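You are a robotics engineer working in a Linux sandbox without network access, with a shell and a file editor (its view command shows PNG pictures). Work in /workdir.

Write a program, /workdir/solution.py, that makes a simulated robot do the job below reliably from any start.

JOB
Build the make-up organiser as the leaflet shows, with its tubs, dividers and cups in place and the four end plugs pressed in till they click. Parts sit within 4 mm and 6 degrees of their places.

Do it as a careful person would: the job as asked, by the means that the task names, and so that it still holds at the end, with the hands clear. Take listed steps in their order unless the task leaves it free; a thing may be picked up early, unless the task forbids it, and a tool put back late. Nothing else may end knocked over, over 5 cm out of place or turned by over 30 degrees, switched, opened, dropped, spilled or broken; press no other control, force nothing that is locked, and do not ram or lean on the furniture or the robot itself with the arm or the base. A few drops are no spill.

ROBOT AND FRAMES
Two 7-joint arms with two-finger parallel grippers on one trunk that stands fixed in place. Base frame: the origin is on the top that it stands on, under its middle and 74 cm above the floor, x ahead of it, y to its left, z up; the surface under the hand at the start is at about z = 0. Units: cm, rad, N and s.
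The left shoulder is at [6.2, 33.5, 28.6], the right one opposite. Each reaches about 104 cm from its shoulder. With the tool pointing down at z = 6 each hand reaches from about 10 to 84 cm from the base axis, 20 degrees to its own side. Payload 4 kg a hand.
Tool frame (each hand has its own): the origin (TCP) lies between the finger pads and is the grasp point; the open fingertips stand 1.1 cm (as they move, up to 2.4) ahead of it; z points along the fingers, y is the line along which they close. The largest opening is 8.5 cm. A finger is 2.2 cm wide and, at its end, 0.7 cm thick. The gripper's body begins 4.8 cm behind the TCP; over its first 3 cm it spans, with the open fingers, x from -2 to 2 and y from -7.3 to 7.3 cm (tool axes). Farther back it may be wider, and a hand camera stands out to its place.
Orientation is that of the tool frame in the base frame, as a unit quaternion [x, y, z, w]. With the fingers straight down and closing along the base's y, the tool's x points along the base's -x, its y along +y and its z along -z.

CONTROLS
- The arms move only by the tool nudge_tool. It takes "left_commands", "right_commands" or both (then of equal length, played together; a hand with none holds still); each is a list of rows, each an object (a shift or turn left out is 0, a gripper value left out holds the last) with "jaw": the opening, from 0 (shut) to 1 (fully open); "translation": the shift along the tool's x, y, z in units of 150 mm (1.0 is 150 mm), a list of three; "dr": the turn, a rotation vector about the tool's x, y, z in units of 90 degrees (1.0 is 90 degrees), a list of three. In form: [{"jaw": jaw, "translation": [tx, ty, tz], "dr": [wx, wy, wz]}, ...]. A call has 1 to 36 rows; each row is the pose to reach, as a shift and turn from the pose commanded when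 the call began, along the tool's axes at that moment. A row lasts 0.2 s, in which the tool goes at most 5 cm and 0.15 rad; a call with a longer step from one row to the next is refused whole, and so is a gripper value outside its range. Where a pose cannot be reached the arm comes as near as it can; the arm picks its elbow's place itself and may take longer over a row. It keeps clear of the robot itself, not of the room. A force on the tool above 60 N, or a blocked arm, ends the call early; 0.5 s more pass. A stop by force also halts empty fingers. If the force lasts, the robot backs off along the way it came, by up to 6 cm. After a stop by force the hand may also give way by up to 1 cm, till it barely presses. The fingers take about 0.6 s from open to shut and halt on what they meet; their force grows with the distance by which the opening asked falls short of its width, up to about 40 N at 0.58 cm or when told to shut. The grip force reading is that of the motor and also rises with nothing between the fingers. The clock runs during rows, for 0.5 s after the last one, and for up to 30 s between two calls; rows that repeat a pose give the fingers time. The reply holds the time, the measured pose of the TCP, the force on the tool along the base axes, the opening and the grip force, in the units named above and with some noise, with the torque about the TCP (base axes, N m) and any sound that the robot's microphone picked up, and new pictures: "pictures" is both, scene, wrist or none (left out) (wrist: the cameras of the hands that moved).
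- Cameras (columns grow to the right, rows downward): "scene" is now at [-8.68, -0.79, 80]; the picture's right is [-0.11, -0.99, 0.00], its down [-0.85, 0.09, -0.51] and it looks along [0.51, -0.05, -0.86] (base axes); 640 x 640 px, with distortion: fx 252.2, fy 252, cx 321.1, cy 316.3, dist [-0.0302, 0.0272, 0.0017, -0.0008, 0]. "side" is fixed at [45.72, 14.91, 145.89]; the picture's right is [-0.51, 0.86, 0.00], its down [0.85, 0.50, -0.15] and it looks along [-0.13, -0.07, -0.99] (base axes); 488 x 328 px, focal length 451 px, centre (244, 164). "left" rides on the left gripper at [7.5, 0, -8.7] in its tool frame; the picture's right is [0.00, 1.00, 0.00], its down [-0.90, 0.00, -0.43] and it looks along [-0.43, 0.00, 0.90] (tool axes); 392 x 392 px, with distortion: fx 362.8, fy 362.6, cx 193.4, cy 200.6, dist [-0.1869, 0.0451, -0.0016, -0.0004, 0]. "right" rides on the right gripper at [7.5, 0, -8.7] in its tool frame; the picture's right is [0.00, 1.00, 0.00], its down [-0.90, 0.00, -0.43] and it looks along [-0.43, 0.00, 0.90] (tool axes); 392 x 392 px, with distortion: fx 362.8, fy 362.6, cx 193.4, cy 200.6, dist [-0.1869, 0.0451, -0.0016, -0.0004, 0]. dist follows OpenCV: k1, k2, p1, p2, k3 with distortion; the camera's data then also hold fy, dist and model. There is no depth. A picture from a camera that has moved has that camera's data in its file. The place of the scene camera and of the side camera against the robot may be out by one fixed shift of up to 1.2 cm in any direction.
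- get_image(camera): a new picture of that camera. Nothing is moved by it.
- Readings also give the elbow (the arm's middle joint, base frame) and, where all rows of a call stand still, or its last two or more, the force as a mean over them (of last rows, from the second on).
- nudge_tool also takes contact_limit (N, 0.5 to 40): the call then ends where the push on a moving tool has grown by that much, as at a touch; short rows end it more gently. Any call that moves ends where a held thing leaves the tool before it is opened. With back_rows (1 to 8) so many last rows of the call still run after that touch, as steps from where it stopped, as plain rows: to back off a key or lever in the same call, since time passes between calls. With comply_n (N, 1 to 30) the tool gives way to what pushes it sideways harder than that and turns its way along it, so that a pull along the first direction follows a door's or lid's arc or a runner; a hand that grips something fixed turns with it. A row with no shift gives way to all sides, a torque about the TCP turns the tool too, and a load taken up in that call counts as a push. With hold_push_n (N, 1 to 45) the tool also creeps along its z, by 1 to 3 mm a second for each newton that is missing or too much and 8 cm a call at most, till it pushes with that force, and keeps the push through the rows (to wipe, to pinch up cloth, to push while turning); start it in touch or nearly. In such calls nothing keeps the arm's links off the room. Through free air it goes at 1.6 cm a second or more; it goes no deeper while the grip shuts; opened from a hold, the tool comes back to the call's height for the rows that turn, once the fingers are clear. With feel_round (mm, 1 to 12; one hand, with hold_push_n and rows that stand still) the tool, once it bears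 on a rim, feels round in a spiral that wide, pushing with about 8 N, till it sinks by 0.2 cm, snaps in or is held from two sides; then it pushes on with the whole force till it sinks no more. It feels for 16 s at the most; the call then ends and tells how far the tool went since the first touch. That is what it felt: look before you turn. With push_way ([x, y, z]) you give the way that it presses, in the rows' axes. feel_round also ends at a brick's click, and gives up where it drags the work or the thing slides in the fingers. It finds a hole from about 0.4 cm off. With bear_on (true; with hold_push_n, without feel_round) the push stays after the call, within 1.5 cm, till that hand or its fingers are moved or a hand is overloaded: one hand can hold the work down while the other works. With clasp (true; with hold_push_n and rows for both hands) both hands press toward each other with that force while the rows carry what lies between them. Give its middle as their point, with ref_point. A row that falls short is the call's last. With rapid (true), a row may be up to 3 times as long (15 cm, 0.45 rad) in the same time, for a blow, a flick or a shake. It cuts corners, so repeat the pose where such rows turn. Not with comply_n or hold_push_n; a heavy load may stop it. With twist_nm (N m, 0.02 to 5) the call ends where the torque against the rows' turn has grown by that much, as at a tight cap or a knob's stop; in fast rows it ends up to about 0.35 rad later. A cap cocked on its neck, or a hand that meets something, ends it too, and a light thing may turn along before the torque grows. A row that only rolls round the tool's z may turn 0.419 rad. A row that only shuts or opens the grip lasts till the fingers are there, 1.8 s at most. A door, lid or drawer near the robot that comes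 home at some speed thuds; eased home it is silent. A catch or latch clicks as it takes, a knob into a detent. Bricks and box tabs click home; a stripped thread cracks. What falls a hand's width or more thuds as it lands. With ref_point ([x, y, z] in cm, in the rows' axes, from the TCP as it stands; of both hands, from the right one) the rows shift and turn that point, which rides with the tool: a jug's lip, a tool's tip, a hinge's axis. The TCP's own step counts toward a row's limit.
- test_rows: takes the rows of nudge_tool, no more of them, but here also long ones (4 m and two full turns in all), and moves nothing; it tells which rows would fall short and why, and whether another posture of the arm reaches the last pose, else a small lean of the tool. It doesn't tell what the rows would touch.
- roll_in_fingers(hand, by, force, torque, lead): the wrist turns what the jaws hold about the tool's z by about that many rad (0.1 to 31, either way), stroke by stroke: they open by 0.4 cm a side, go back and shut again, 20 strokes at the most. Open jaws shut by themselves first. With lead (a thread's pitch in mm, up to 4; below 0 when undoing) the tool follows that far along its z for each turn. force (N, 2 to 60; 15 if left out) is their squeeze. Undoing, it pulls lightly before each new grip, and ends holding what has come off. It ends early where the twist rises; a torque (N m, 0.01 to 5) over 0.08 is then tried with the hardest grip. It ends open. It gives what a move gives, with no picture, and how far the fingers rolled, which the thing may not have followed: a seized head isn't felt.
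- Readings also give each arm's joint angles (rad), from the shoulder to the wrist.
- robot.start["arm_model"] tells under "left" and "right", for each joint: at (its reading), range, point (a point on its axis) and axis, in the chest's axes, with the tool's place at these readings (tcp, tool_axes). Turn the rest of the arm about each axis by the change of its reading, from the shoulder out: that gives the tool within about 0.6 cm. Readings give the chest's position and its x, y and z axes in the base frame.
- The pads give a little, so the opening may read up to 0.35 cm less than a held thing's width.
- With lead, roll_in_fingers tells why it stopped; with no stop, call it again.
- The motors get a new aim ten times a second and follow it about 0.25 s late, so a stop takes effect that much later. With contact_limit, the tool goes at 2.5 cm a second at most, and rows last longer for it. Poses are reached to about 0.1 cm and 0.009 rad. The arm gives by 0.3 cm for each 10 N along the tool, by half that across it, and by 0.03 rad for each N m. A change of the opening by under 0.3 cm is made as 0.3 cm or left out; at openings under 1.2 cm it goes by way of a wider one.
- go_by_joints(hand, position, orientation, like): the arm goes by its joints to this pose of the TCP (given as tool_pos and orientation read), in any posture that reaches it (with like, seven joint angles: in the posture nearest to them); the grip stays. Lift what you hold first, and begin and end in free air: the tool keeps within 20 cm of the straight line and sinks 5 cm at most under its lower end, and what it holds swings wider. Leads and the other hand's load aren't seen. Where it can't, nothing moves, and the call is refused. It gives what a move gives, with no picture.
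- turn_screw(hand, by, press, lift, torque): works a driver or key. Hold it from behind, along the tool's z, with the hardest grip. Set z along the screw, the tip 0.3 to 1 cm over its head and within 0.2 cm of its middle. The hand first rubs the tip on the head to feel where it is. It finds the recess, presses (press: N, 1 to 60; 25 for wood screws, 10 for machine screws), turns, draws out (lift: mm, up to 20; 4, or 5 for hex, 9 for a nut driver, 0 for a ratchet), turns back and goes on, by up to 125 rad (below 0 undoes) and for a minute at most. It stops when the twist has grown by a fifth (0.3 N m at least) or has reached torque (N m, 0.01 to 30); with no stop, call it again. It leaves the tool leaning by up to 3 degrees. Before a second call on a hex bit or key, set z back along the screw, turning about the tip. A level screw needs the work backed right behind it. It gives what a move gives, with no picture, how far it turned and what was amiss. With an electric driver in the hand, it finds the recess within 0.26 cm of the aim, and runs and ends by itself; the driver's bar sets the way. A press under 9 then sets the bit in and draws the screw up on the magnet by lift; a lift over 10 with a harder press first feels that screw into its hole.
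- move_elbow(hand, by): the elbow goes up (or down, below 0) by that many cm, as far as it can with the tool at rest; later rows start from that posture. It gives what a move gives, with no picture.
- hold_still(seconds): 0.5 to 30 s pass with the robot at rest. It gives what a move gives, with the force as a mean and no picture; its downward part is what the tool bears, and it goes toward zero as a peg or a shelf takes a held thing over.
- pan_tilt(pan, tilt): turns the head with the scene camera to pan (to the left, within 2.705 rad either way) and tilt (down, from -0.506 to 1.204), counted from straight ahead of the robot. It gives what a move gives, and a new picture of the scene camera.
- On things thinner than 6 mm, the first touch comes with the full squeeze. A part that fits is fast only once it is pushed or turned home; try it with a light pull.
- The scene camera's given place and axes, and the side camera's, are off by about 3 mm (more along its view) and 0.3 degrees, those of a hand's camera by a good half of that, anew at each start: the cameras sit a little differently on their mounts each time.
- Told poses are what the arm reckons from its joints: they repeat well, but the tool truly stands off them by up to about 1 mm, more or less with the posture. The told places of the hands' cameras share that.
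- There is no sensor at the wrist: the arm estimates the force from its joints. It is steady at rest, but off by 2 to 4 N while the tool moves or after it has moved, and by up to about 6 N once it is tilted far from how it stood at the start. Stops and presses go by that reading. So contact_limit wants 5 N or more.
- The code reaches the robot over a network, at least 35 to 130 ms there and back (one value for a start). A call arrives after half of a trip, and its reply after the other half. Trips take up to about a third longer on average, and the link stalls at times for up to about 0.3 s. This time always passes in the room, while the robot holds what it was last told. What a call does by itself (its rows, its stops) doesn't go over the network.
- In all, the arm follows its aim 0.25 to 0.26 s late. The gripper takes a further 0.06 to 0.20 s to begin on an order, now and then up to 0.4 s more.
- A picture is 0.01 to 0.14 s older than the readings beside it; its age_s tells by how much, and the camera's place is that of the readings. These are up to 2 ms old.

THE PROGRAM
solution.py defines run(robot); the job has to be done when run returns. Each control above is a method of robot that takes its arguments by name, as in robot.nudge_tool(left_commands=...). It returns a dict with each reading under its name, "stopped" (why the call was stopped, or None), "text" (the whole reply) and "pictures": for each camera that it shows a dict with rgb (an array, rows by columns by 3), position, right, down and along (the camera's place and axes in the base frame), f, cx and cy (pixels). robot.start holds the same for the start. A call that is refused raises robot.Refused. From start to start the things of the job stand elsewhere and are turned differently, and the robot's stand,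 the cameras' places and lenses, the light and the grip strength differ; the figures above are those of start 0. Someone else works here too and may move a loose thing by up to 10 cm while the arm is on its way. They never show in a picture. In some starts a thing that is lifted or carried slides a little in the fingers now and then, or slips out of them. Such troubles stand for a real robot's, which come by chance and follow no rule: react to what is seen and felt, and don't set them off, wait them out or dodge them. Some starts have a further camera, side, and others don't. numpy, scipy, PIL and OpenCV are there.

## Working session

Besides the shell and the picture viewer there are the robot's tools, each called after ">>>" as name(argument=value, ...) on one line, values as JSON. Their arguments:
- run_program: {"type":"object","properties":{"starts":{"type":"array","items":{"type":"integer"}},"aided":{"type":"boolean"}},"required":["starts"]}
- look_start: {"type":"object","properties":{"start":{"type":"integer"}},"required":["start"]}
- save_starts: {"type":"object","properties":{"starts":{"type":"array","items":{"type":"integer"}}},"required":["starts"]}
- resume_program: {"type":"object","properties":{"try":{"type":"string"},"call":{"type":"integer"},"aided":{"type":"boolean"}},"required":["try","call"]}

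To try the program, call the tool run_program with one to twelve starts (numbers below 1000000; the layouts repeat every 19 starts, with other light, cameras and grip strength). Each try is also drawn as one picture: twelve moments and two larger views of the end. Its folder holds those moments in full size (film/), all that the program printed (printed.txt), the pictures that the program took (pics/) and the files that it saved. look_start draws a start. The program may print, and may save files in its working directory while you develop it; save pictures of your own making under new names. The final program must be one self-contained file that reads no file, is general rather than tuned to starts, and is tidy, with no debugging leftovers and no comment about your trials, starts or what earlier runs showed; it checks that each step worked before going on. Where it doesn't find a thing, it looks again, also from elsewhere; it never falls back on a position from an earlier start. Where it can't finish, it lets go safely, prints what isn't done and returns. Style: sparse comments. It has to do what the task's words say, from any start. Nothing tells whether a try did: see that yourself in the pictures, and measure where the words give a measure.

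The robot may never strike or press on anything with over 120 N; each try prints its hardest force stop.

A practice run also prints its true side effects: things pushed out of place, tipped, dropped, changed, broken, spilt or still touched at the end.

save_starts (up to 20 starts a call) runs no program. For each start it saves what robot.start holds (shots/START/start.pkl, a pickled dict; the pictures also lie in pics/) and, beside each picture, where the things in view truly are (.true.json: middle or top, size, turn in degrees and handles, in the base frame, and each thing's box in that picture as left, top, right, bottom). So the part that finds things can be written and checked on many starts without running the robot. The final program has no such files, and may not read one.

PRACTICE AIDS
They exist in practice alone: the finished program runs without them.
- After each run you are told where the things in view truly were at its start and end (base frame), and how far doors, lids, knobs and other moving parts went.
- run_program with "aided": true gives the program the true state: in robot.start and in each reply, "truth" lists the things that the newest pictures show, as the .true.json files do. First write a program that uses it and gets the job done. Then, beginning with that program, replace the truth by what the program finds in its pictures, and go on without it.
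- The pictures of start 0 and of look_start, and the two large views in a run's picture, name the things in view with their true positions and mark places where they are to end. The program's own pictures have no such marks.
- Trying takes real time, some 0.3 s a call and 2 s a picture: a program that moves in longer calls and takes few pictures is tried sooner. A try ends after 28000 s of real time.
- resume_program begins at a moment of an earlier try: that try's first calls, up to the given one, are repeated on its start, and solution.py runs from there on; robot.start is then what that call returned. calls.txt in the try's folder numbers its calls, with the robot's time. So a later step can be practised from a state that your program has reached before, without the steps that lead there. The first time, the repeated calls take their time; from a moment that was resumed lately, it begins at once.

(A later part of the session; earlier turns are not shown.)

>>> run_program(starts=[0,2,3,4,5,6,7,8,9,10], aided=true)

```text
start 0: the program ran to its end; ended at 946 s after 303 calls; force stops 0; side effects: mr post2 is still touched; picture: runs/014_start0/film.png
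truly, at the start (base frame, cm): rack base middle [31.6, -8.3, 1.3], turned 10.0 degrees; grooved shelf middle [51.6, 29.5, 2.0], turned -8.0 degrees; ringed shelf middle [45.4, -40.7, 2.2], turned -94.0 degrees; rack post middle [27.5, 22.1, 4.8], turned -90.0 degrees; rack post middle [27.5, 26.9, 4.8], turned -90.0 degrees; rack post middle [33.1, 22.2, 4.8], turned -90.0 degrees; rack post middle [33.1, 27.0, 4.8], turned -90.0 degrees; little tub middle [30.2, 33.6, 2.5], turned -90.0 degrees; brush cup middle [47.9, 10.3, 3.5], turned -90.0 degrees; shelf divider middle [30.3, 16.4, 2.6], turned -90.0 degrees; rack post middle [27.3, -35.2, 4.8], turned -93.0 degrees; rack post middle [27.0, -40.0, 4.8], turned -93.0 degrees; rack post middle [32.9, -35.5, 4.8], turned -93.0 degrees; rack post middle [32.6, -40.3, 4.8], turned -93.0 degrees; little tub middle [29.4, -46.8, 2.5], turned -94.0 degrees; brush cup middle [48.3, -24.5, 3.5], turned -94.0 degrees
truly, at the end (base frame, cm): rack base middle [31.4, -8.6, 1.3], turned 11.0 degrees; grooved shelf middle [51.6, 29.5, 2.0], turned -8.0 degrees; ringed shelf middle [45.4, -40.7, 2.2], turned -94.0 degrees; rack post middle [27.5, 22.1, 4.8], turned -90.0 degrees; rack post middle [27.5, 26.9, 4.8], turned -90.0 degrees; rack post middle [41.7, 9.7, 8.6], turned -144.0 degrees; rack post middle [33.1, 27.0, 4.8], turned -90.0 degrees; little tub middle [35.6, -7.7, 2.8], turned -169.0 degrees; brush cup middle [47.9, 10.3, 3.5], turned -90.0 degrees; shelf divider middle [30.3, 16.4, 2.6], turned -90.0 degrees; rack post middle [27.3, -35.2, 4.8], turned -93.0 degrees; rack post middle [27.0, -40.0, 4.8], turned -93.0 degrees; rack post middle [40.0, -1.6, 5.1], turned 157.0 degrees; rack post middle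 [32.6, -40.3, 4.8], turned -93.0 degrees; little tub middle [28.0, -9.3, 3.1], turned 10.0 degrees; brush cup middle [48.3, -24.5, 3.5], turned -94.0 degrees
#32 Trouble: the tub doesn't sit in its place.
#58 Trouble: the tub doesn't sit in its place.
#84 Trouble: the tub doesn't sit in its place.
#111 Trouble: the tub doesn't sit in its place.
#152 Trouble: the tub doesn't sit in its place.
#179 Trouble: the tub doesn't sit in its place.
#206 Trouble: the tub doesn't sit in its place.
#233 Trouble: the tub doesn't sit in its place.
#285 Trouble: row 1 steps farther than a row can; nothing moved.
#288 Trouble: row 1 steps farther than a row can; nothing moved.
#291 Trouble: row 1 steps farther than a row can; nothing moved.
#294 Trouble: row 1 steps farther than a row can; nothing moved.
#297 Trouble: row 1 steps farther than a row can; nothing moved.
#300 Trouble: row 1 steps farther than a row can; nothing moved.
           ~~~~~~~~~~~~^^
Refused: row 1 steps farther than a row can; nothing moved

#303 calls 303 real 1167 s

start 2: the program ran to its end; ended at 1030 s after 336 calls; force stops 0; side effects: none; picture: runs/014_start2/film.png
truly, at the start (base frame, cm): rack base middle [29.7, 9.1, 1.3], turned 32.0 degrees; grooved shelf middle [42.3, 55.1, 2.0], turned 171.0 degrees; ringed shelf middle [44.0, -29.3, 2.0], turned 41.0 degrees; rack post middle [20.0, 42.6, 4.8], turned -91.0 degrees; rack post middle [20.0, 47.4, 4.8], turned -91.0 degrees; rack post middle [25.6, 42.6, 4.8], turned -91.0 degrees; rack post middle [25.6, 47.4, 4.8], turned -91.0 degrees; little tub middle [22.9, 54.0, 2.5], turned -91.0 degrees; brush cup middle [41.8, 30.2, 3.5], turned 120.0 degrees; shelf divider middle [22.7, 36.8, 2.6], turned -91.0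 degrees; rack post middle [18.9, -21.0, 4.8], turned -91.0 degrees; rack post middle [18.8, -25.8, 4.8], turned -91.0 degrees; rack post middle [24.5, -21.1, 4.8], turned -91.0 degrees; rack post middle [24.4, -25.9, 4.8], turned -91.0 degrees; little tub middle [21.5, -32.5, 2.5], turned -91.0 degrees; brush cup middle [40.7, -12.0, 3.5], turned 77.0 degrees
truly, at the end (base frame, cm): rack base middle [29.7, 9.0, 1.3], turned 32.0 degrees; grooved shelf middle [29.7, 9.0, 9.6], turned -147.0 degrees; ringed shelf middle [29.8, 9.0, 18.5], turned 33.0 degrees; rack post middle [18.6, 8.2, 13.9], turned -175.0 degrees; rack post middle [40.9, 9.8, 13.9], turned 17.0 degrees; rack post middle [24.3, -0.7, 5.1], turned 156.0 degrees; rack post middle [35.2, 18.8, 13.9], turned 144.0 degrees; little tub middle [33.2, 11.1, 2.8], turned -148.0 degrees; brush cup middle [33.4, 11.2, 21.6], turned -1.0 degrees; shelf divider middle [26.9, 7.2, 11.8], turned -147.0 degrees; rack post middle [40.8, 9.8, 5.1], turned -30.0 degrees; rack post middle [24.3, -0.7, 13.9], turned -164.0 degrees; rack post middle [35.1, 18.8, 5.1], turned 173.0 degrees; rack post middle [18.6, 8.2, 5.1], turned -134.0 degrees; little tub middle [26.2, 6.9, 2.8], turned -147.0 degrees; brush cup middle [26.2, 6.8, 21.6], turned 170.0 degrees
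#103 Trouble: the part slipped out of the fingers.
#301 Trouble: row 1 steps farther than a row can; nothing moved.
#336 The organiser is built.
#336 calls 336 real 1523 s

start 3: the program ran to its end; ended at 1196 s after 367 calls; force stops 0; side effects: none; picture: runs/014_start3/film.png
truly, at the start (base frame, cm): rack base middle [34.4, 4.9, 1.3], turned 4.0 degrees; grooved shelf middle [40.7, 36.5, 2.2], turned -90.0 degrees; ringed shelf middle [45.9, -33.7, 2.0], turned -3.0 degrees; rack post middle [23.2, 32.3, 4.8], turned -90.0 degrees; rack post middle [23.2, 37.1, 4.8], turned -90.0 degrees; rack post middle [28.8, 32.3, 4.8], turned -90.0 degrees; rack post middle [28.8, 37.1, 4.8], turned -90.0 degrees; little tub middle [26.0, 43.7, 2.5], turned -90.0 degrees; brush cup middle [44.3, 19.5, 3.5], turned 77.0 degrees; shelf divider middle [26.0, 26.5, 2.6], turned -90.0 degrees; rack post middle [21.7, -29.0, 4.8], turned -90.0 degrees; rack post middle [21.7, -33.8, 4.8], turned -90.0 degrees; rack post middle [27.3, -28.9, 4.8], turned -90.0 degrees; rack post middle [27.3, -33.7, 4.8], turned -90.0 degrees; little tub middle [24.5, -40.4, 2.5], turned -90.0 degrees; brush cup middle [41.9, -16.9, 3.5], turned -90.0 degrees
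truly, at the end (base frame, cm): rack base middle [34.4, 4.9, 1.3], turned 4.0 degrees; grooved shelf middle [34.4, 4.9, 9.6], turned -176.0 degrees; ringed shelf middle [34.4, 4.9, 18.5], turned 4.0 degrees; rack post middle [44.6, 0.3, 13.9], turned 120.0 degrees; rack post middle [43.8, 10.9, 13.9], turned 55.0 degrees; rack post middle [43.8, 10.8, 5.1], turned 12.0 degrees; rack post middle [44.5, 0.3, 5.1], turned 132.0 degrees; little tub middle [38.6, 5.1, 2.8], turned -176.0 degrees; brush cup middle [44.3, 19.5, 3.5], turned 77.0 degrees; shelf divider middle [37.8, 5.1, 11.8], turned -176.0 degrees; rack post middle [24.3, 9.5, 13.9], turned 170.0 degrees; rack post middle [25.0, -1.1, 13.9], turned -127.0 degrees; rack post middle [24.3, 9.6, 5.1], turned 176.0 degrees; rack post middle [25.0, -1.0, 5.1], turned -128.0 degrees; little tub middle [30.3, 4.7, 2.8], turned 4.0 degrees; brush cup middle [41.9, -16.9, 3.5], turned -90.0 degrees
#185 Trouble: the part slipped out of the fingers.
#261 Trouble: the plug doesn't sit in its place.
#296 Trouble: no plug can be brought to its place.
#310 Trouble: no plug can be brought to its place.
#324 Trouble: no plug can be brought to its place.
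#338 Trouble: no plug can be brought to its place.
#352 Trouble: no plug can be brought to its place.
#366 Trouble: no plug can be brought to its place.
#367 Not done: 2 x cup, 1 x plug
#367 calls 367 real 1673 s

start 4: the program ran to its end; ended at 931 s after 278 calls; force stops 0; side effects: none; picture: runs/014_start4/film.png
truly, at the start (base frame, cm): rack base middle [34.2, -2.4, 1.3], turned 177.0 degrees; grooved shelf middle [39.0, 34.4, 2.2], turned -90.0 degrees; ringed shelf middle [44.2, -37.3, 2.0], turned 14.0 degrees; rack post middle [21.5, 30.3, 4.8], turned -90.0 degrees; rack post middle [21.5, 35.1, 4.8], turned -90.0 degrees; rack post middle [27.1, 30.3, 4.8], turned -90.0 degrees; rack post middle [27.1, 35.1, 4.8], turned -90.0 degrees; little tub middle [24.4, 41.7, 2.5], turned -90.0 degrees; brush cup middle [41.7, 18.2, 3.5], turned -90.0 degrees; shelf divider middle [24.3, 24.5, 2.6], turned -90.0 degrees; rack post middle [21.6, -31.9, 4.8], turned -88.0 degrees; rack post middle [21.8, -36.7, 4.8], turned -88.0 degrees; rack post middle [27.2, -31.7, 4.8], turned -88.0 degrees; rack post middle [27.4, -36.5, 4.8], turned -88.0 degrees; little tub middle [24.8, -43.2, 2.5], turned -88.0 degrees; brush cup middle [40.7, -18.3, 3.5], turned -167.0 degrees
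truly, at the end (base frame, cm): rack base middle [34.2, -2.5, 1.3], turned 177.0 degrees; grooved shelf middle [34.3, -2.5, 9.6], turned 177.0 degrees; ringed shelf middle [34.3, -2.5, 18.5], turned 177.0 degrees; rack post middle [43.8, -8.3, 13.9], turned 10.0 degrees; rack post middle [44.3, 2.3, 13.9], turned -29.0 degrees; rack post middle [24.2, -7.3, 5.1], turned -83.0 degrees; rack post middle [24.7, 3.3, 5.1], turned -134.0 degrees; little tub middle [38.3, -2.8, 2.8], turned 176.0 degrees; brush cup middle [41.7, 18.2, 3.5], turned -90.0 degrees; shelf divider middle [30.9, -2.3, 11.8], turned 177.0 degrees; rack post middle [24.8, 3.3, 13.9], turned -148.0 degrees; rack post middle [24.2, -7.2, 13.9], turned -77.0 degrees; rack post middle [43.7, -8.3, 5.1], turned -74.0 degrees; rack post middle [44.3, 2.3, 5.1], turned 20.0 degrees; little tub middle [30.2, -2.2, 2.8], turned -3.0 degrees; brush cup middle [40.7, -18.3, 3.5], turned -167.0 degrees
#99 Trouble: the part slipped out of the fingers.
#228 Trouble: the right arm was stopped: stopped in row 13 (right hand): the arm was blocked (upper arm on something outside); the commanded pose is now the measured one.
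#252 Trouble: the part slipped out of the fingers.
^^^^^^^^^^^^^^^^^^^
  File "solution.py", line 529, in paint
    return (total / weight).astype(np.float32)
           ^^^^^^^^^^^^^^^^^^^^^^^
AttributeError: 'float' object has no attribute 'astype'

#278 calls 278 real 1316 s

start 5: the program ran to its end; ended at 1634 s after 500 calls; force stops 0; side effects: mr cup0 is still touched; picture: runs/014_start5/film.png
truly, at the start (base frame, cm): rack base middle [36.4, 3.9, 1.3], turned 14.0 degrees; grooved shelf middle [49.4, 46.3, 2.0], turned 20.0 degrees; ringed shelf middle [44.8, -37.5, 2.0], turned 100.0 degrees; rack post middle [27.9, 36.1, 4.8], turned -89.0 degrees; rack post middle [27.8, 40.9, 4.8], turned -89.0 degrees; rack post middle [33.5, 36.1, 4.8], turned -89.0 degrees; rack post middle [33.4, 40.9, 4.8], turned -89.0 degrees; little tub middle [30.5, 47.5, 2.5], turned -89.0 degrees; brush cup middle [45.8, 24.5, 3.5], turned -10.0 degrees; shelf divider middle [30.7, 30.3, 2.6], turned -89.0 degrees; rack post middle [27.2, -27.4, 4.8], turned -93.0 degrees; rack post middle [26.9, -32.2, 4.8], turned -93.0 degrees; rack post middle [32.8, -27.7, 4.8], turned -93.0 degrees; rack post middle [32.5, -32.5, 4.8], turned -93.0 degrees; little tub middle [29.4, -39.0, 2.5], turned -93.0 degrees; brush cup middle [48.1, -16.5, 3.5], turned -93.0 degrees
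truly, at the end (base frame, cm): rack base middle [35.7, 4.1, 1.3], turned 11.0 degrees; grooved shelf middle [35.7, 4.1, 9.6], turned -169.0 degrees; ringed shelf middle [35.7, 4.1, 18.5], turned -169.0 degrees; rack post middle [25.1, 7.4, 13.9], turned -173.0 degrees; rack post middle [46.4, 0.8, 13.9], turned 54.0 degrees; rack post middle [44.3, 11.2, 5.1], turned -22.0 degrees; rack post middle [44.3, 11.2, 13.9], turned -68.0 degrees; little tub middle [31.6, 3.4, 2.8], turned -168.0 degrees; brush cup middle [35.3, 7.3, 28.1], turned -171.0 degrees; shelf divider middle [32.4, 3.4, 11.8], turned -169.0 degrees; rack post middle [27.1, -3.0, 5.1], turned -178.0 degrees; rack post middle [27.1, -3.0, 13.9], turned -117.0 degrees; rack post middle [25.1, 7.4, 5.1], turned -122.0 degrees; little tub middle [39.8, 4.8, 2.8], turned 11.0 degrees; brush cup middle [39.8, 5.0, 21.6], turned 92.0 degrees; shelf divider middle [38.9, 4.7, 11.8], turned -169.0 degrees
#195 Trouble: the part slipped out of the fingers.
#211 Trouble: the post isn't where it was.
#226 Trouble: the post isn't where it was.
#241 Trouble: the post isn't where it was.
#317 Trouble: the part slipped out of the fingers.
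#334 Trouble: the plug isn't where it was.
#375 Trouble: no plug can be brought to its place.
#414 Trouble: the plug doesn't sit in its place.
#429 Trouble: the right arm was stopped: stopped in row 19 (right hand): the arm was blocked (upper arm on something outside); the commanded pose is now the measured one.
#476 Trouble: row 1 steps farther than a row can; nothing moved.
#480 Trouble: row 1 steps farther than a row can; nothing moved.
#484 Trouble: row 1 steps farther than a row can; nothing moved.
#488 Trouble: row 1 steps farther than a row can; nothing moved.
#492 Trouble: row 1 steps farther than a row can; nothing moved.
#496 Trouble: row 1 steps farther than a row can; nothing moved.
           ~~~~~~~~~~~~^^
Refused: row 1 steps farther than a row can; nothing moved

#500 calls 500 real 2196 s

start 6: the program ran to its end; ended at 1046 s after 342 calls; force stops 0; side effects: none; picture: runs/014_start6/film.png
truly, at the start (base frame, cm): rack base middle [33.6, 5.8, 1.3], turned -89.0 degrees; grooved shelf middle [40.9, 44.1, 2.0], turned 118.0 degrees; ringed shelf middle [35.0, -35.7, 2.0], turned -93.0 degrees; rack post middle [17.4, 37.1, 4.8], turned -92.0 degrees; rack post middle [17.6, 41.9, 4.8], turned -92.0 degrees; rack post middle [23.0, 36.9, 4.8], turned -92.0 degrees; rack post middle [23.2, 41.7, 4.8], turned -92.0 degrees; little tub middle [20.7, 48.4, 2.5], turned -92.0 degrees; brush cup middle [37.2, 24.3, 3.5], turned -92.0 degrees; shelf divider middle [20.0, 31.2, 2.6], turned -92.0 degrees; rack post middle [18.2, -26.3, 4.8], turned -90.0 degrees; rack post middle [18.2, -31.1, 4.8], turned -90.0 degrees; rack post middle [23.8, -26.3, 4.8], turned -90.0 degrees; rack post middle [23.8, -31.1, 4.8],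 turned -90.0 degrees; little tub middle [21.0, -37.7, 2.5], turned -90.0 degrees; brush cup middle [38.5, -14.3, 3.5], turned -90.0 degrees
truly, at the end (base frame, cm): rack base middle [33.6, 5.8, 1.3], turned -89.0 degrees; grooved shelf middle [33.6, 5.8, 9.6], turned 91.0 degrees; ringed shelf middle [33.7, 5.8, 18.5], turned -89.0 degrees; rack post middle [28.6, -4.2, 13.9], turned -81.0 degrees; rack post middle [38.7, 15.7, 13.9], turned -64.0 degrees; rack post middle [28.1, 15.4, 13.9], turned 167.0 degrees; rack post middle [38.7, 15.7, 5.1], turned 114.0 degrees; little tub middle [33.5, 9.9, 2.8], turned 91.0 degrees; brush cup middle [33.6, 9.9, 21.6], turned 113.0 degrees; shelf divider middle [33.6, 9.2, 11.8], turned -89.0 degrees; rack post middle [39.1, -3.9, 5.1], turned -30.0 degrees; rack post middle [39.2, -3.9, 13.9], turned 169.0 degrees; rack post middle [28.1, 15.4, 5.1], turned 180.0 degrees; rack post middle [28.5, -4.1, 5.1], turned -51.0 degrees; little tub middle [33.7, 1.7, 2.8], turned -89.0 degrees; brush cup middle [33.8, 1.5, 21.6], turned -136.0 degrees
#214 Trouble: the right arm was stopped: stopped in row 23 (right hand): the arm was blocked (upper arm on something outside); the commanded pose is now the measured one.
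#228 Trouble: the right arm was stopped: stopped in row 18 (right hand): the arm was blocked (upper arm on something outside); the commanded pose is now the measured one.
#308 Trouble: the cup doesn't sit in its place.
#342 The organiser is built.
#342 calls 342 real 1536 s

start 7: the program ran to its end; ended at 117 s after 23 calls; force stops 0; side effects: none; picture: runs/014_start7/film.png
truly, at the start (base frame, cm): rack base middle [33.2, 9.4, 1.3], turned -98.0 degrees; grooved shelf middle [45.7, 46.5, 2.2], turned -90.0 degrees; ringed shelf middle [47.9, -31.1, 2.0], turned 127.0 degrees; rack post middle [28.2, 42.3, 4.8], turned -90.0 degrees; rack post middle [28.2, 47.1, 4.8], turned -90.0 degrees; rack post middle [33.8, 42.3, 4.8], turned -90.0 degrees; rack post middle [33.8, 47.1, 4.8], turned -90.0 degrees; little tub middle [31.0, 53.7, 2.5], turned -90.0 degrees; brush cup middle [48.5, 30.3, 3.5], turned -90.0 degrees; shelf divider middle [31.0, 36.5, 2.6], turned -90.0 degrees; rack post middle [26.3, -21.3, 4.8], turned -97.0 degrees; rack post middle [25.7, -26.1, 4.8], turned -97.0 degrees; rack post middle [31.8, -22.0, 4.8], turned -97.0 degrees; rack post middle [31.2, -26.8, 4.8], turned -97.0 degrees; little tub middle [27.6, -33.0, 2.5], turned -97.0 degrees; brush cup middle [44.3, -10.7, 3.5], turned -36.0 degrees
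truly, at the end (base frame, cm): rack base middle [33.2, 9.4, 1.3], turned -98.0 degrees; grooved shelf middle [45.7, 46.5, 2.2], turned -90.0 degrees; ringed shelf middle [47.9, -31.1, 2.0], turned 127.0 degrees; rack post middle [28.2, 42.3, 4.8], turned -90.0 degrees; rack post middle [28.2, 47.1, 4.8], turned -90.0 degrees; rack post middle [33.8, 42.3, 4.8], turned -90.0 degrees; rack post middle [33.8, 47.1, 4.8], turned -90.0 degrees; little tub middle [31.0, 53.7, 2.5], turned -90.0 degrees; brush cup middle [48.5, 30.3, 3.5], turned -90.0 degrees; shelf divider middle [31.0, 36.5, 2.6], turned -90.0 degrees; rack post middle [26.3, -21.3, 4.8], turned -97.0 degrees; rack post middle [25.7, -26.1, 4.8], turned -97.0 degrees; rack post middle [31.8, -22.0, 4.8], turned -97.0 degrees; rack post middle [31.2, -26.8, 4.8], turned -97.0 degrees; little tub middle [27.6, -33.0, 2.5], turned -97.0 degrees; brush cup middle [44.3, -10.7, 3.5], turned -36.0 degrees
^^^^^^^^^^^^^^^^^^^
  File "solution.py", line 529, in paint
    return (total / weight).astype(np.float32)
           ^^^^^^^^^^^^^^^^^^^^^^^
AttributeError: 'float' object has no attribute 'astype'

#23 calls 23 real 192 s

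start 8: the program ran to its end; ended at 850 s after 276 calls; force stops 0; side effects: none; picture: runs/014_start8/film.png
truly, at the start (base frame, cm): rack base middle [24.3, -2.8, 1.3], turned 145.0 degrees; grooved shelf middle [43.5, 33.9, 2.0], turned -17.0 degrees; ringed shelf middle [40.0, -49.4, 2.0], turned -127.0 degrees; rack post middle [18.2, 27.3, 4.8], turned -90.0 degrees; rack post middle [18.2, 32.1, 4.8], turned -90.0 degrees; rack post middle [23.8, 27.3, 4.8], turned -90.0 degrees; rack post middle [23.8, 32.1, 4.8], turned -90.0 degrees; little tub middle [21.0, 38.7, 2.5], turned -90.0 degrees; brush cup middle [38.5, 15.3, 3.5], turned -90.0 degrees; shelf divider middle [21.0, 21.5, 2.6], turned -90.0 degrees; rack post middle [18.2, -36.3, 4.8], turned -90.0 degrees; rack post middle [18.2, -41.1, 4.8], turned -90.0 degrees; rack post middle [23.8, -36.3, 4.8], turned -90.0 degrees; rack post middle [23.8, -41.1, 4.8], turned -90.0 degrees; little tub middle [21.0, -47.7, 2.5], turned -90.0 degrees; brush cup middle [34.1, -26.6, 3.5], turned 28.0 degrees
truly, at the end (base frame, cm): rack base middle [24.3, -2.8, 1.3], turned 145.0 degrees; grooved shelf middle [24.4, -2.9, 9.6], turned -35.0 degrees; ringed shelf middle [24.4, -2.9, 18.5], turned -35.0 degrees; rack post middle [29.3, -12.8, 5.1], turned -55.0 degrees; rack post middle [35.4, -4.2, 13.9], turned -49.0 degrees; rack post middle [13.3, -1.5, 5.1], turned -70.0 degrees; rack post middle [19.4, 7.1, 5.1], turned -142.0 degrees; little tub middle [27.8, -5.2, 2.8], turned 145.0 degrees; brush cup middle [38.5, 15.3, 3.5], turned -90.0 degrees; shelf divider middle [27.2, -4.8, 11.8], turned -35.0 degrees; rack post middle [29.3, -12.8, 13.9], turned 19.0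 degrees; rack post middle [19.4, 7.1, 13.9], turned -90.0 degrees; rack post middle [13.3, -1.5, 13.9], turned -79.0 degrees; rack post middle [35.4, -4.2, 5.1], turned -92.0 degrees; little tub middle [21.0, -0.4, 2.8], turned -35.0 degrees; brush cup middle [34.1, -26.6, 3.5], turned 28.0 degrees
#196 Trouble: the fingers missed the plug.
#262 Trouble: the plug doesn't sit in its place.
^^^^^^^^^^^^^^^^^^^
  File "solution.py", line 529, in paint
    return (total / weight).astype(np.float32)
           ^^^^^^^^^^^^^^^^^^^^^^^
AttributeError: 'float' object has no attribute 'astype'

#276 calls 276 real 1281 s

start 9: the program ran to its end; ended at 625 s after 204 calls; force stops 0; side effects: mr post1 is still touched; picture: runs/014_start9/film.png
truly, at the start (base frame, cm): rack base middle [35.6, 5.6, 1.3], turned 158.0 degrees; grooved shelf middle [46.8, 37.7, 2.0], turned -177.0 degrees; ringed shelf middle [46.1, -30.0, 2.0], turned -34.0 degrees; rack post middle [23.2, 37.3, 4.8], turned -90.0 degrees; rack post middle [23.2, 42.1, 4.8], turned -90.0 degrees; rack post middle [28.8, 37.3, 4.8], turned -90.0 degrees; rack post middle [28.8, 42.1, 4.8], turned -90.0 degrees; little tub middle [26.0, 48.7, 2.5], turned -90.0 degrees; brush cup middle [43.5, 25.3, 3.5], turned -90.0 degrees; shelf divider middle [26.0, 31.5, 2.6], turned -90.0 degrees; rack post middle [23.2, -26.3, 4.8], turned -90.0 degrees; rack post middle [23.2, -31.1, 4.8], turned -90.0 degrees; rack post middle [28.8, -26.3, 4.8], turned -90.0 degrees; rack post middle [28.8, -31.1, 4.8], turned -90.0 degrees; little tub middle [26.0, -37.7, 2.5], turned -90.0 degrees; brush cup middle [43.5, -14.3, 3.5], turned -90.0 degrees
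truly, at the end (base frame, cm): rack base middle [35.6, 5.6, 1.3], turned 158.0 degrees; grooved shelf middle [35.6, 5.6, 9.6], turned 158.0 degrees; ringed shelf middle [46.1, -30.0, 2.0], turned -34.0 degrees; rack post middle [23.2, 37.3, 4.8], turned -90.0 degrees; rack post middle [40.1, 9.5, 19.1], turned 118.0 degrees; rack post middle [46.7, 6.8, 5.1], turned 72.0 degrees; rack post middle [24.5, 4.4, 14.0], turned -105.0 degrees; little tub middle [31.8, 7.1, 2.8], turned 158.0 degrees; brush cup middle [43.5, 25.3, 3.5], turned -90.0 degrees; shelf divider middle [38.8, 4.4, 11.8], turned -22.0 degrees; rack post middle [42.6, -3.0, 5.1], turned -20.0 degrees; rack post middle [28.6, 14.2, 14.0], turned -120.0 degrees; rack post middle [24.5, 4.4, 5.1], turned -166.0 degrees; rack post middle [28.5, 14.2, 5.1], turned -116.0 degrees; little tub middle [39.5, 4.1, 2.8], turned -22.0 degrees; brush cup middle [43.5, -14.3, 3.5], turned -90.0 degrees
#162 Trouble: row 1 steps farther than a row can; nothing moved.
#189 Trouble: row 1 steps farther than a row can; nothing moved.
#192 Trouble: row 1 steps farther than a row can; nothing moved.
#195 Trouble: row 1 steps farther than a row can; nothing moved.
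#198 Trouble: row 1 steps farther than a row can; nothing moved.
#201 Trouble: row 1 steps farther than a row can; nothing moved.
           ~~~~~~~~~~~~^^
Refused: row 1 steps farther than a row can; nothing moved

#204 calls 204 real 875 s

start 10: the program ran to its end; ended at 1037 s after 301 calls; force stops 0; side effects: none; picture: runs/014_start10/film.png
truly, at the start (base frame, cm): rack base middle [35.9, 6.9, 1.3], turned -1.0 degrees; grooved shelf middle [44.2, 41.0, 2.0], turned -82.0 degrees; ringed shelf middle [43.5, -37.2, 2.0], turned -8.0 degrees; rack post middle [20.0, 32.1, 4.8], turned -91.0 degrees; rack post middle [20.1, 36.9, 4.8], turned -91.0 degrees; rack post middle [25.6, 32.0, 4.8], turned -91.0 degrees; rack post middle [25.7, 36.8, 4.8], turned -91.0 degrees; little tub middle [23.0, 43.4, 2.5], turned -91.0 degrees; brush cup middle [40.1, 19.7, 3.5], turned -91.0 degrees; shelf divider middle [22.7, 26.2, 2.6], turned -91.0 degrees; rack post middle [22.4, -29.9, 4.8], turned -93.0 degrees; rack post middle [22.2, -34.7, 4.8], turned -93.0 degrees; rack post middle [28.0, -30.1, 4.8], turned -93.0 degrees; rack post middle [27.8, -34.9, 4.8], turned -93.0 degrees; little tub middle [24.7, -41.4, 2.5], turned -93.0 degrees; brush cup middle [39.0, -20.4, 3.5], turned -152.0 degrees
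truly, at the end (base frame, cm): rack base middle [35.7, 6.9, 1.3], turned 0.0 degrees; grooved shelf middle [35.7, 6.9, 9.6], turned 180.0 degrees; ringed shelf middle [35.7, 6.9, 18.5], turned 180.0 degrees; rack post middle [25.9, 1.7, 13.9], turned -78.0 degrees; rack post middle [25.9, 12.3, 13.9], turned -134.0 degrees; rack post middle [45.5, 12.1, 5.1], turned -150.0 degrees; rack post middle [45.5, 12.1, 13.9], turned 102.0 degrees; little tub middle [39.9, 6.9, 2.8], turned 179.0 degrees; brush cup middle [40.1, 19.7, 3.5], turned -91.0 degrees; shelf divider middle [39.1, 6.8, 11.8], turned 180.0 degrees; rack post middle [25.8, 1.6, 5.1], turned 176.0 degrees; rack post middle [25.9, 12.3, 5.1], turned -141.0 degrees; little tub middle [31.6, 6.8, 2.8], turned 0.0 degrees; brush cup middle [39.0, -20.5, 3.5], turned -152.0 degrees; shelf divider middle [32.2, 7.0, 11.8], turned 0.0 degrees; end plug middle [23.7, 21.7, 1.8], turned 7.0 degrees
#129 Trouble: the divider doesn't sit in its place.
#229 Trouble: the ringed shelf doesn't sit in its place.
#244 Trouble: the organiser is not to be seen.
#258 Trouble: the organiser is not to be seen.
#272 Trouble: the organiser is not to be seen.
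#286 Trouble: the organiser is not to be seen.
#300 Trouble: the organiser is not to be seen.
#301 Not done: 1 x ringed shelf, 2 x cup, 4 x plug
#301 calls 301 real 1360 s
```

```bash
cd /workdir && ls && wc -l src/*.py && cat src/a_geom.py && cat mk.py lg.sh ed.py
```

```text
dev.py
devtail.py
ds.py
ed.py
ex1.py
ex2.py
exlib.py
g1.pkl
g1.py
g2.py
g3.py
g4.py
lg.sh
mk.py
mont.py
ortho.py
pics
rs.py
runs
shots
sl.py
solution.py
src
src_v1
start0
t1.py
t2.py
t3.py
t5.py
t6.py
v
vf.py
  270 src/a_geom.py
  382 src/b_vision.py
  198 src/c_motion.py
  184 src/d_scene.py
  481 src/e_task.py
 1515 total
"""Builds the make-up organiser with two arms, guided by the cameras on their hands."""
from itertools import chain, product

import cv2
import numpy as np
from scipy.spatial.transform import Rotation

DEG = np.pi / 180
SIGNS = (1, -1)


# ---------------------------------------------------------------- poses (4 x 4 matrices, cm)

def pose(shift=(0, 0, 0), turn=(0, 0, 0)):
    T = np.eye(4)
    T[:3, :3] = cv2.Rodrigues(np.array(turn, float))[0]
    T[:3, 3] = shift
    return T


def spin(angle):
    return pose(turn=(0, 0, angle))


def lean(angle):
    return pose(turn=(0, angle, 0))


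def raised(T, by):
    return pose((0, 0, by)) @ T


def inverse(T):
    return np.linalg.inv(T)


def apply(T, points):
    return np.asarray(points, float) @ T[:3, :3].T + T[:3, 3]


def turn_of(T):
    return Rotation.from_matrix(T[:3, :3]).as_rotvec()


def distance(A, B):
    return np.linalg.norm(A[:3, 3] - B[:3, 3])


def heading_of(T):
    return np.arctan2(-T[0, 1], T[1, 1])


def ramp(value, low, high):
    return np.clip((value - low) / (high - low), 0, 1)


DOWN = lean(np.pi)


# ---------------------------------------------------------------- shapes

class Shape:
    """A rigid thing as the edges that a camera sees and the solids that hide or obstruct."""

    def __init__(self, paint=None):
        self.paint = paint
        self.points, self.tangents = np.zeros((0, 3)), np.zeros((0, 3))
        self.boxes, self.tubes, self.hulls = [], [], []

    def _add(self, points, tangents):
        self.points = np.vstack([self.points, points])
        self.tangents = np.vstack([self.tangents, tangents])

    def line(self, a, b, pitch=0.6):
        a, b = np.array(a, float), np.array(b, float)
        length = np.linalg.norm(b - a)
        n = int(np.ceil(length / pitch))
        self._add(a + np.outer((np.arange(n) + 0.5) / n, b - a), np.tile((b - a) / length, (n, 1)))

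    def ring(self, x, y, r, z, n=24):
        a = np.arange(n) * 2 * np.pi / n
        self._add(np.c_[x + r * np.cos(a), y + r * np.sin(a), np.full(n, z)], np.c_[-np.sin(a), np.cos(a), 0 * a])

    def rect(self, x, y, half_x, half_y, z, corner, pitch=0.6):
        for s in SIGNS:
            self.line((x - half_x + corner, y + s * half_y, z), (x + half_x - corner, y + s * half_y, z), pitch)
            self.line((x + s * half_x, y - half_y + corner, z), (x + s * half_x, y + half_y - corner, z), pitch)

    def box(self, xs, ys, zs):
        self.boxes.append([min(xs), min(ys), min(zs), max(xs), max(ys), max(zs)])
        self.hulls.append(np.array(list(product(xs, ys, zs)), float))

    def tube(self, x, y, bore, r, z0, z1):
        self.tubes.append([x, y, bore, r, z0, z1])
        around = np.arange(12) * np.pi / 6
        self.hulls.append(np.array([(x + r * np.cos(a), y + r * np.sin(a), z) for a in around for z in (z0, z1)]))

    def include(self, other, shift):
        x, y, z = shift
        self._add(other.points + shift, other.tangents)
        self.boxes += [np.add(box, (x, y, z, x, y, z)) for box in other.boxes]
        self.tubes += [np.add(tube, (x, y, 0, 0, z, z)) for tube in other.tubes]
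        self.hulls += [hull + shift for hull in other.hulls]

    @property
    def corners(self):
        return np.vstack(self.hulls)

    @property
    def middle(self):
        return (self.corners.min(0) + self.corners.max(0)) / 2

    def edges(self, eye):
        """The fixed edges plus the outlines of the round solids as seen from the eye."""
        points, tangents = [self.points], [self.tangents]
        for x, y, _, r, z0, z1 in self.tubes:
            n = max(3, int((z1 - z0) / 0.5))
            z = z0 + (np.arange(n) + 0.5) / n * (z1 - z0)
            toward = np.arctan2(eye[1] - y, eye[0] - x)
            half = np.arccos(min(1, r / np.hypot(eye[0] - x, eye[1] - y)))
            for a in (toward + half, toward - half):
                points.append(np.c_[np.full(n, x + r * np.cos(a)), np.full(n, y + r * np.sin(a)), z])
                tangents.append(np.tile((0, 0, 1.0), (n, 1)))
        return np.vstack(points), np.vstack(tangents)

    def hides(self, points, eye, grow):
        """Which points are hidden from the eye by the solids, these grown by a margin."""
        ray = eye - points
        ray[abs(ray) < 1e-9] = 1e-9
        hidden = np.zeros(len(points), bool)
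        if self.boxes:
            boxes = np.array(self.boxes)
            a = (boxes[:, :3] - grow - points[:, None]) / ray[:, None]
            b = (boxes[:, 3:] + grow - points[:, None]) / ray[:, None]
            enter, leave = np.minimum(a, b).max(2), np.maximum(a, b).min(2)
            hidden |= ((leave > np.maximum(enter, 0)) & (enter < 1)).any(1)
        if self.tubes:
            x, y, bore, r, z0, z1 = np.array(self.tubes).T
            a, b = (z0 - grow - points[:, 2:]) / ray[:, 2:], (z1 + grow - points[:, 2:]) / ray[:, 2:]
            enter, leave = np.maximum(np.minimum(a, b), 0), np.minimum(np.maximum(a, b), 1)
            origin = (points[:, :1] - x) + 1j * (points[:, 1:2] - y)
            along = ray[:, :1] + 1j * ray[:, 1:2]
            nearest = np.clip(-(origin / along).real, enter, np.maximum(enter, leave))
            farthest = np.maximum(abs(origin + enter * along), abs(origin + leave * along))
            hidden |= ((leave > enter) & (abs(origin + nearest * along) < r + grow) & (farthest > bore - grow)).any(1)
        return hidden


SOCKETS = [(a * 9.8, b * 5.3) for a, b in product(SIGNS, SIGNS)]


def add_sockets(shape, z0, z1):
    for x, y in SOCKETS:
        shape.tube(x, y, 0.8, 1.25, z0, z1)
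        shape.ring(x, y, 0.8, z1)
        shape.ring(x, y, 1.25, z1)


def make_base():
    shape = Shape("black")
    shape.box((-11, 11), (-6.5, 6.5), (0, 0.8))
    shape.rect(0, 0, 11, 6.5, 0.8, 0.3)
    shape.rect(0, 0, 11, 6.5, 0, 0.3)
    add_sockets(shape, 0.8, 2.6)
    for x, s in product((4.09, -4.09), SIGNS):
        shape.box((x + s * 3.74, x + s * 3.98), (-4.88, 4.88), (0.8, 1.1))
        shape.box((x - 3.98, x + 3.98), (s * 4.64, s * 4.88), (0.8, 1.1))
        for z in (0.8, 1.1):
            shape.rect(x, 0, 3.86 + 0.12 * s, 4.76 + 0.12 * s, z, 0.3, 1.2)
    return shape


def make_shelf(ringed):
    shape = Shape("black")
    shape.box((-11, 11), (-6.5, 6.5), (1.4, 1.8))
    shape.rect(0, 0, 11, 6.5, 1.4, 0.3)
    add_sockets(shape, 0, 3.4)
    for x, y in SOCKETS:
        shape.ring(x, y, 1.25, 0)
    for s in SIGNS:
        shape.box((-8.62, 8.62), (s * 6.2, s * 6.5), (1.8, 3.4))
        shape.box((s * 10.7, s * 11), (-4.12, 4.12), (1.8, 3.4))
        for inset, z in ((0, 3.4), (0.3, 3.4), (0.3, 1.8)):
            shape.line((-8.62, s * (6.5 - inset), z), (8.62, s * (6.5 - inset), z))
            shape.line((s * (11 - inset), -4.12, z), (s * (11 - inset), 4.12, z))
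        if ringed:
            shape.tube(s * 4.2, 0, 2.66, 2.94, 1.8, 2.6)
            for r, z in product((2.66, 2.94), (1.8, 2.6)):
                shape.ring(s * 4.2, 0, r, z, 32)
            continue
        for end, flank in product(SIGNS, SIGNS):
            xs = (s * 3.4 + flank * 0.27, s * 3.4 + flank * 0.56)
            shape.box(xs, (end * 5.43, end * 6.2), (1.8, 3.4))
            shape.line((xs[0], end * 5.43, 3.4), (xs[1], end * 5.43, 3.4))
            for x in xs:
                shape.line((x, end * 5.5, 3.4), (x, end * 6.15, 3.4), 0.22)
                shape.line((x, end * 5.43, 2.0), (x, end * 5.43, 3.3), 0.45)
    return shape


def make_post():
    shape = Shape("gold")
    shape.tube(0, 0, 0, 0.8, 0.15, 8.35)
    for r, z in ((0.645, 0), (0.8, 0.15), (0.8, 8.35), (0.645, 8.5)):
        shape.ring(0, 0, r, z)
    return shape


def make_plug():
    shape = Shape("gold")
    shape.tube(0, 0, 0, 0.78, 0.05, 1.2)
    shape.tube(0, 0, 0, 1.25, 1.2, 2.2)
    shape.box((-0.66, 0.66), (-0.66, 0.66), (2.2, 2.5))
    for r, z in ((0.78, 0.05), (1.25, 1.2), (1.25, 2.2), (0.95, 2.5)):
        shape.ring(0, 0, r, z, 32)
    return shape


def make_cup():
    shape = Shape("pink")
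    shape.tube(0, 0, 2.23, 2.5, 0.35, 6)
    shape.tube(0, 0, 0, 2.5, 0, 0.35)
    for r, z in ((2.5, 0), (2.23, 0.35), (2.23, 6), (2.5, 6)):
        shape.ring(0, 0, r, z, 40)
    return shape


def make_tub():
    shape = Shape("pink")
    shape.box((-3.3, 3.3), (-4.2, 4.2), (0, 0.3))
    for s in SIGNS:
        shape.box((s * 3.34, s * 3.6), (-4.5, 4.5), (0.25, 3.95))
        shape.box((-3.6, 3.6), (s * 4.24, s * 4.5), (0.25, 3.95))
    for inset, z in ((0, 0.25), (0, 3.95), (0.26, 3.95)):
        shape.rect(0, 0, 3.6 - inset, 4.5 - inset, z, 0.8, 0.4)
    return shape


def make_divider():
    shape = Shape("pink")
    shape.box((-0.18, 0.18), (-6, 6), (0, 4.2))
    for s, z in product(SIGNS, (0, 4.2)):
        shape.line((s * 0.18, -5.9, z), (s * 0.18, 5.9, z))
        shape.line((-0.15, s * 6, z), (0.15, s * 6, z), 0.1)
    for a, b in product(SIGNS, SIGNS):
        shape.line((a * 0.18, b * 6, 0.2), (a * 0.18, b * 6, 4.0), 0.5)
    return shape


SHAPES = {"base": make_base(), "grooved shelf": make_shelf(False), "ringed shelf": make_shelf(True),
          "post": make_post(), "plug": make_plug(), "cup": make_cup(), "tub": make_tub(), "divider": make_divider()}
ROUND = ("post", "plug", "cup")
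HOLDERS = {"post": Shape(), "divider": Shape()}
HOLDERS["post"].tube(0, 0, 0, 1.2, 0, 1.6)
HOLDERS["divider"].box((-0.55, 0.55), (-6.4, 6.4), (0, 1.2))


def fingertip(gap):
    """How far the fingertips stand ahead of the tool's origin."""
    return np.sqrt(5.7 ** 2 - (gap / 2 - 0.55) ** 2) - 3.28


def make_hand(gap):
    shape, tip, half = Shape(), fingertip(gap), gap / 2
    for s in SIGNS:
        shape.box((-1.1, 1.1), (s * half, s * (half + 0.7)), (tip - 3.75, tip))
        for back, out, wide in ((1.2, 1.35, 0.9), (2.5, 1.9, 1.2), (3.8, 3.0, 1.8)):
            shape.box((-wide, wide), (s * (half + 0.3), s * (half + out)), (tip - back - 3, tip - back))
    shape.box((-2, 2), (-5.6 - 0.2 * gap, 5.6 + 0.2 * gap), (-9, min(-4.8, tip - 6.5)))
    return shape
"""mk.py [final] | [RUN CALL [experiment.py]]"""
import sys,glob,base64
src=''.join(open(f).read() for f in sorted(glob.glob('/workdir/src/*.py')))
if sys.argv[1:]!=['final']:
    res=None
    if sys.argv[1:]: res=(int(sys.argv[2]),base64.b64encode(open('/workdir/runs/%s/state%03d.bin'%(sys.argv[1],int(sys.argv[2])),'rb').read()).decode())
    src+=open('/workdir/devtail.py').read()+'\nRESUME = %r\n'%(res,)
    if sys.argv[3:]: src+=open(sys.argv[3]).read()
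compile(src,'solution.py','exec')
open('/workdir/solution.py','w').write(src)
#!/bin/bash
# lg.sh RUN from to  (by call numbers)
awk -v a=$2 -v b=$3 '/^  #/{n=substr($1,2)+0} n>=a&&n<=b' /workdir/runs/$1/log.txt | sed -E 's/\{"(left|right) joints allow[^}]*\}//; s/, "(left|right) joints allow[^]]*\]//; s/the force on the tool changed by as much as was asked[^"]*/touch/; s/stopped in row/row/; s/ nudge//; s/.contact_limit.: /lim/; s/.stopped.: //; s/ \((left|right) hand\)//; s/\b0\./\./g; s/ +/ /g; s/\[ /[/g' | cut -c1-${4:-200}
def sub(path, old, new):
    s=open(path).read(); assert s.count(old)==1,(path,old,s.count(old)); open(path,'w').write(s.replace(old,new))
def between(path, a, b, new):
    s=open(path).read(); i=s.index(a); j=s.index(b,i) if b else len(s); open(path,'w').write(s[:i]+new+s[j:])
A,B,C,D,E=('/workdir/src/'+f for f in('a_geom.py','b_vision.py','c_motion.py','d_scene.py','e_task.py'))
```

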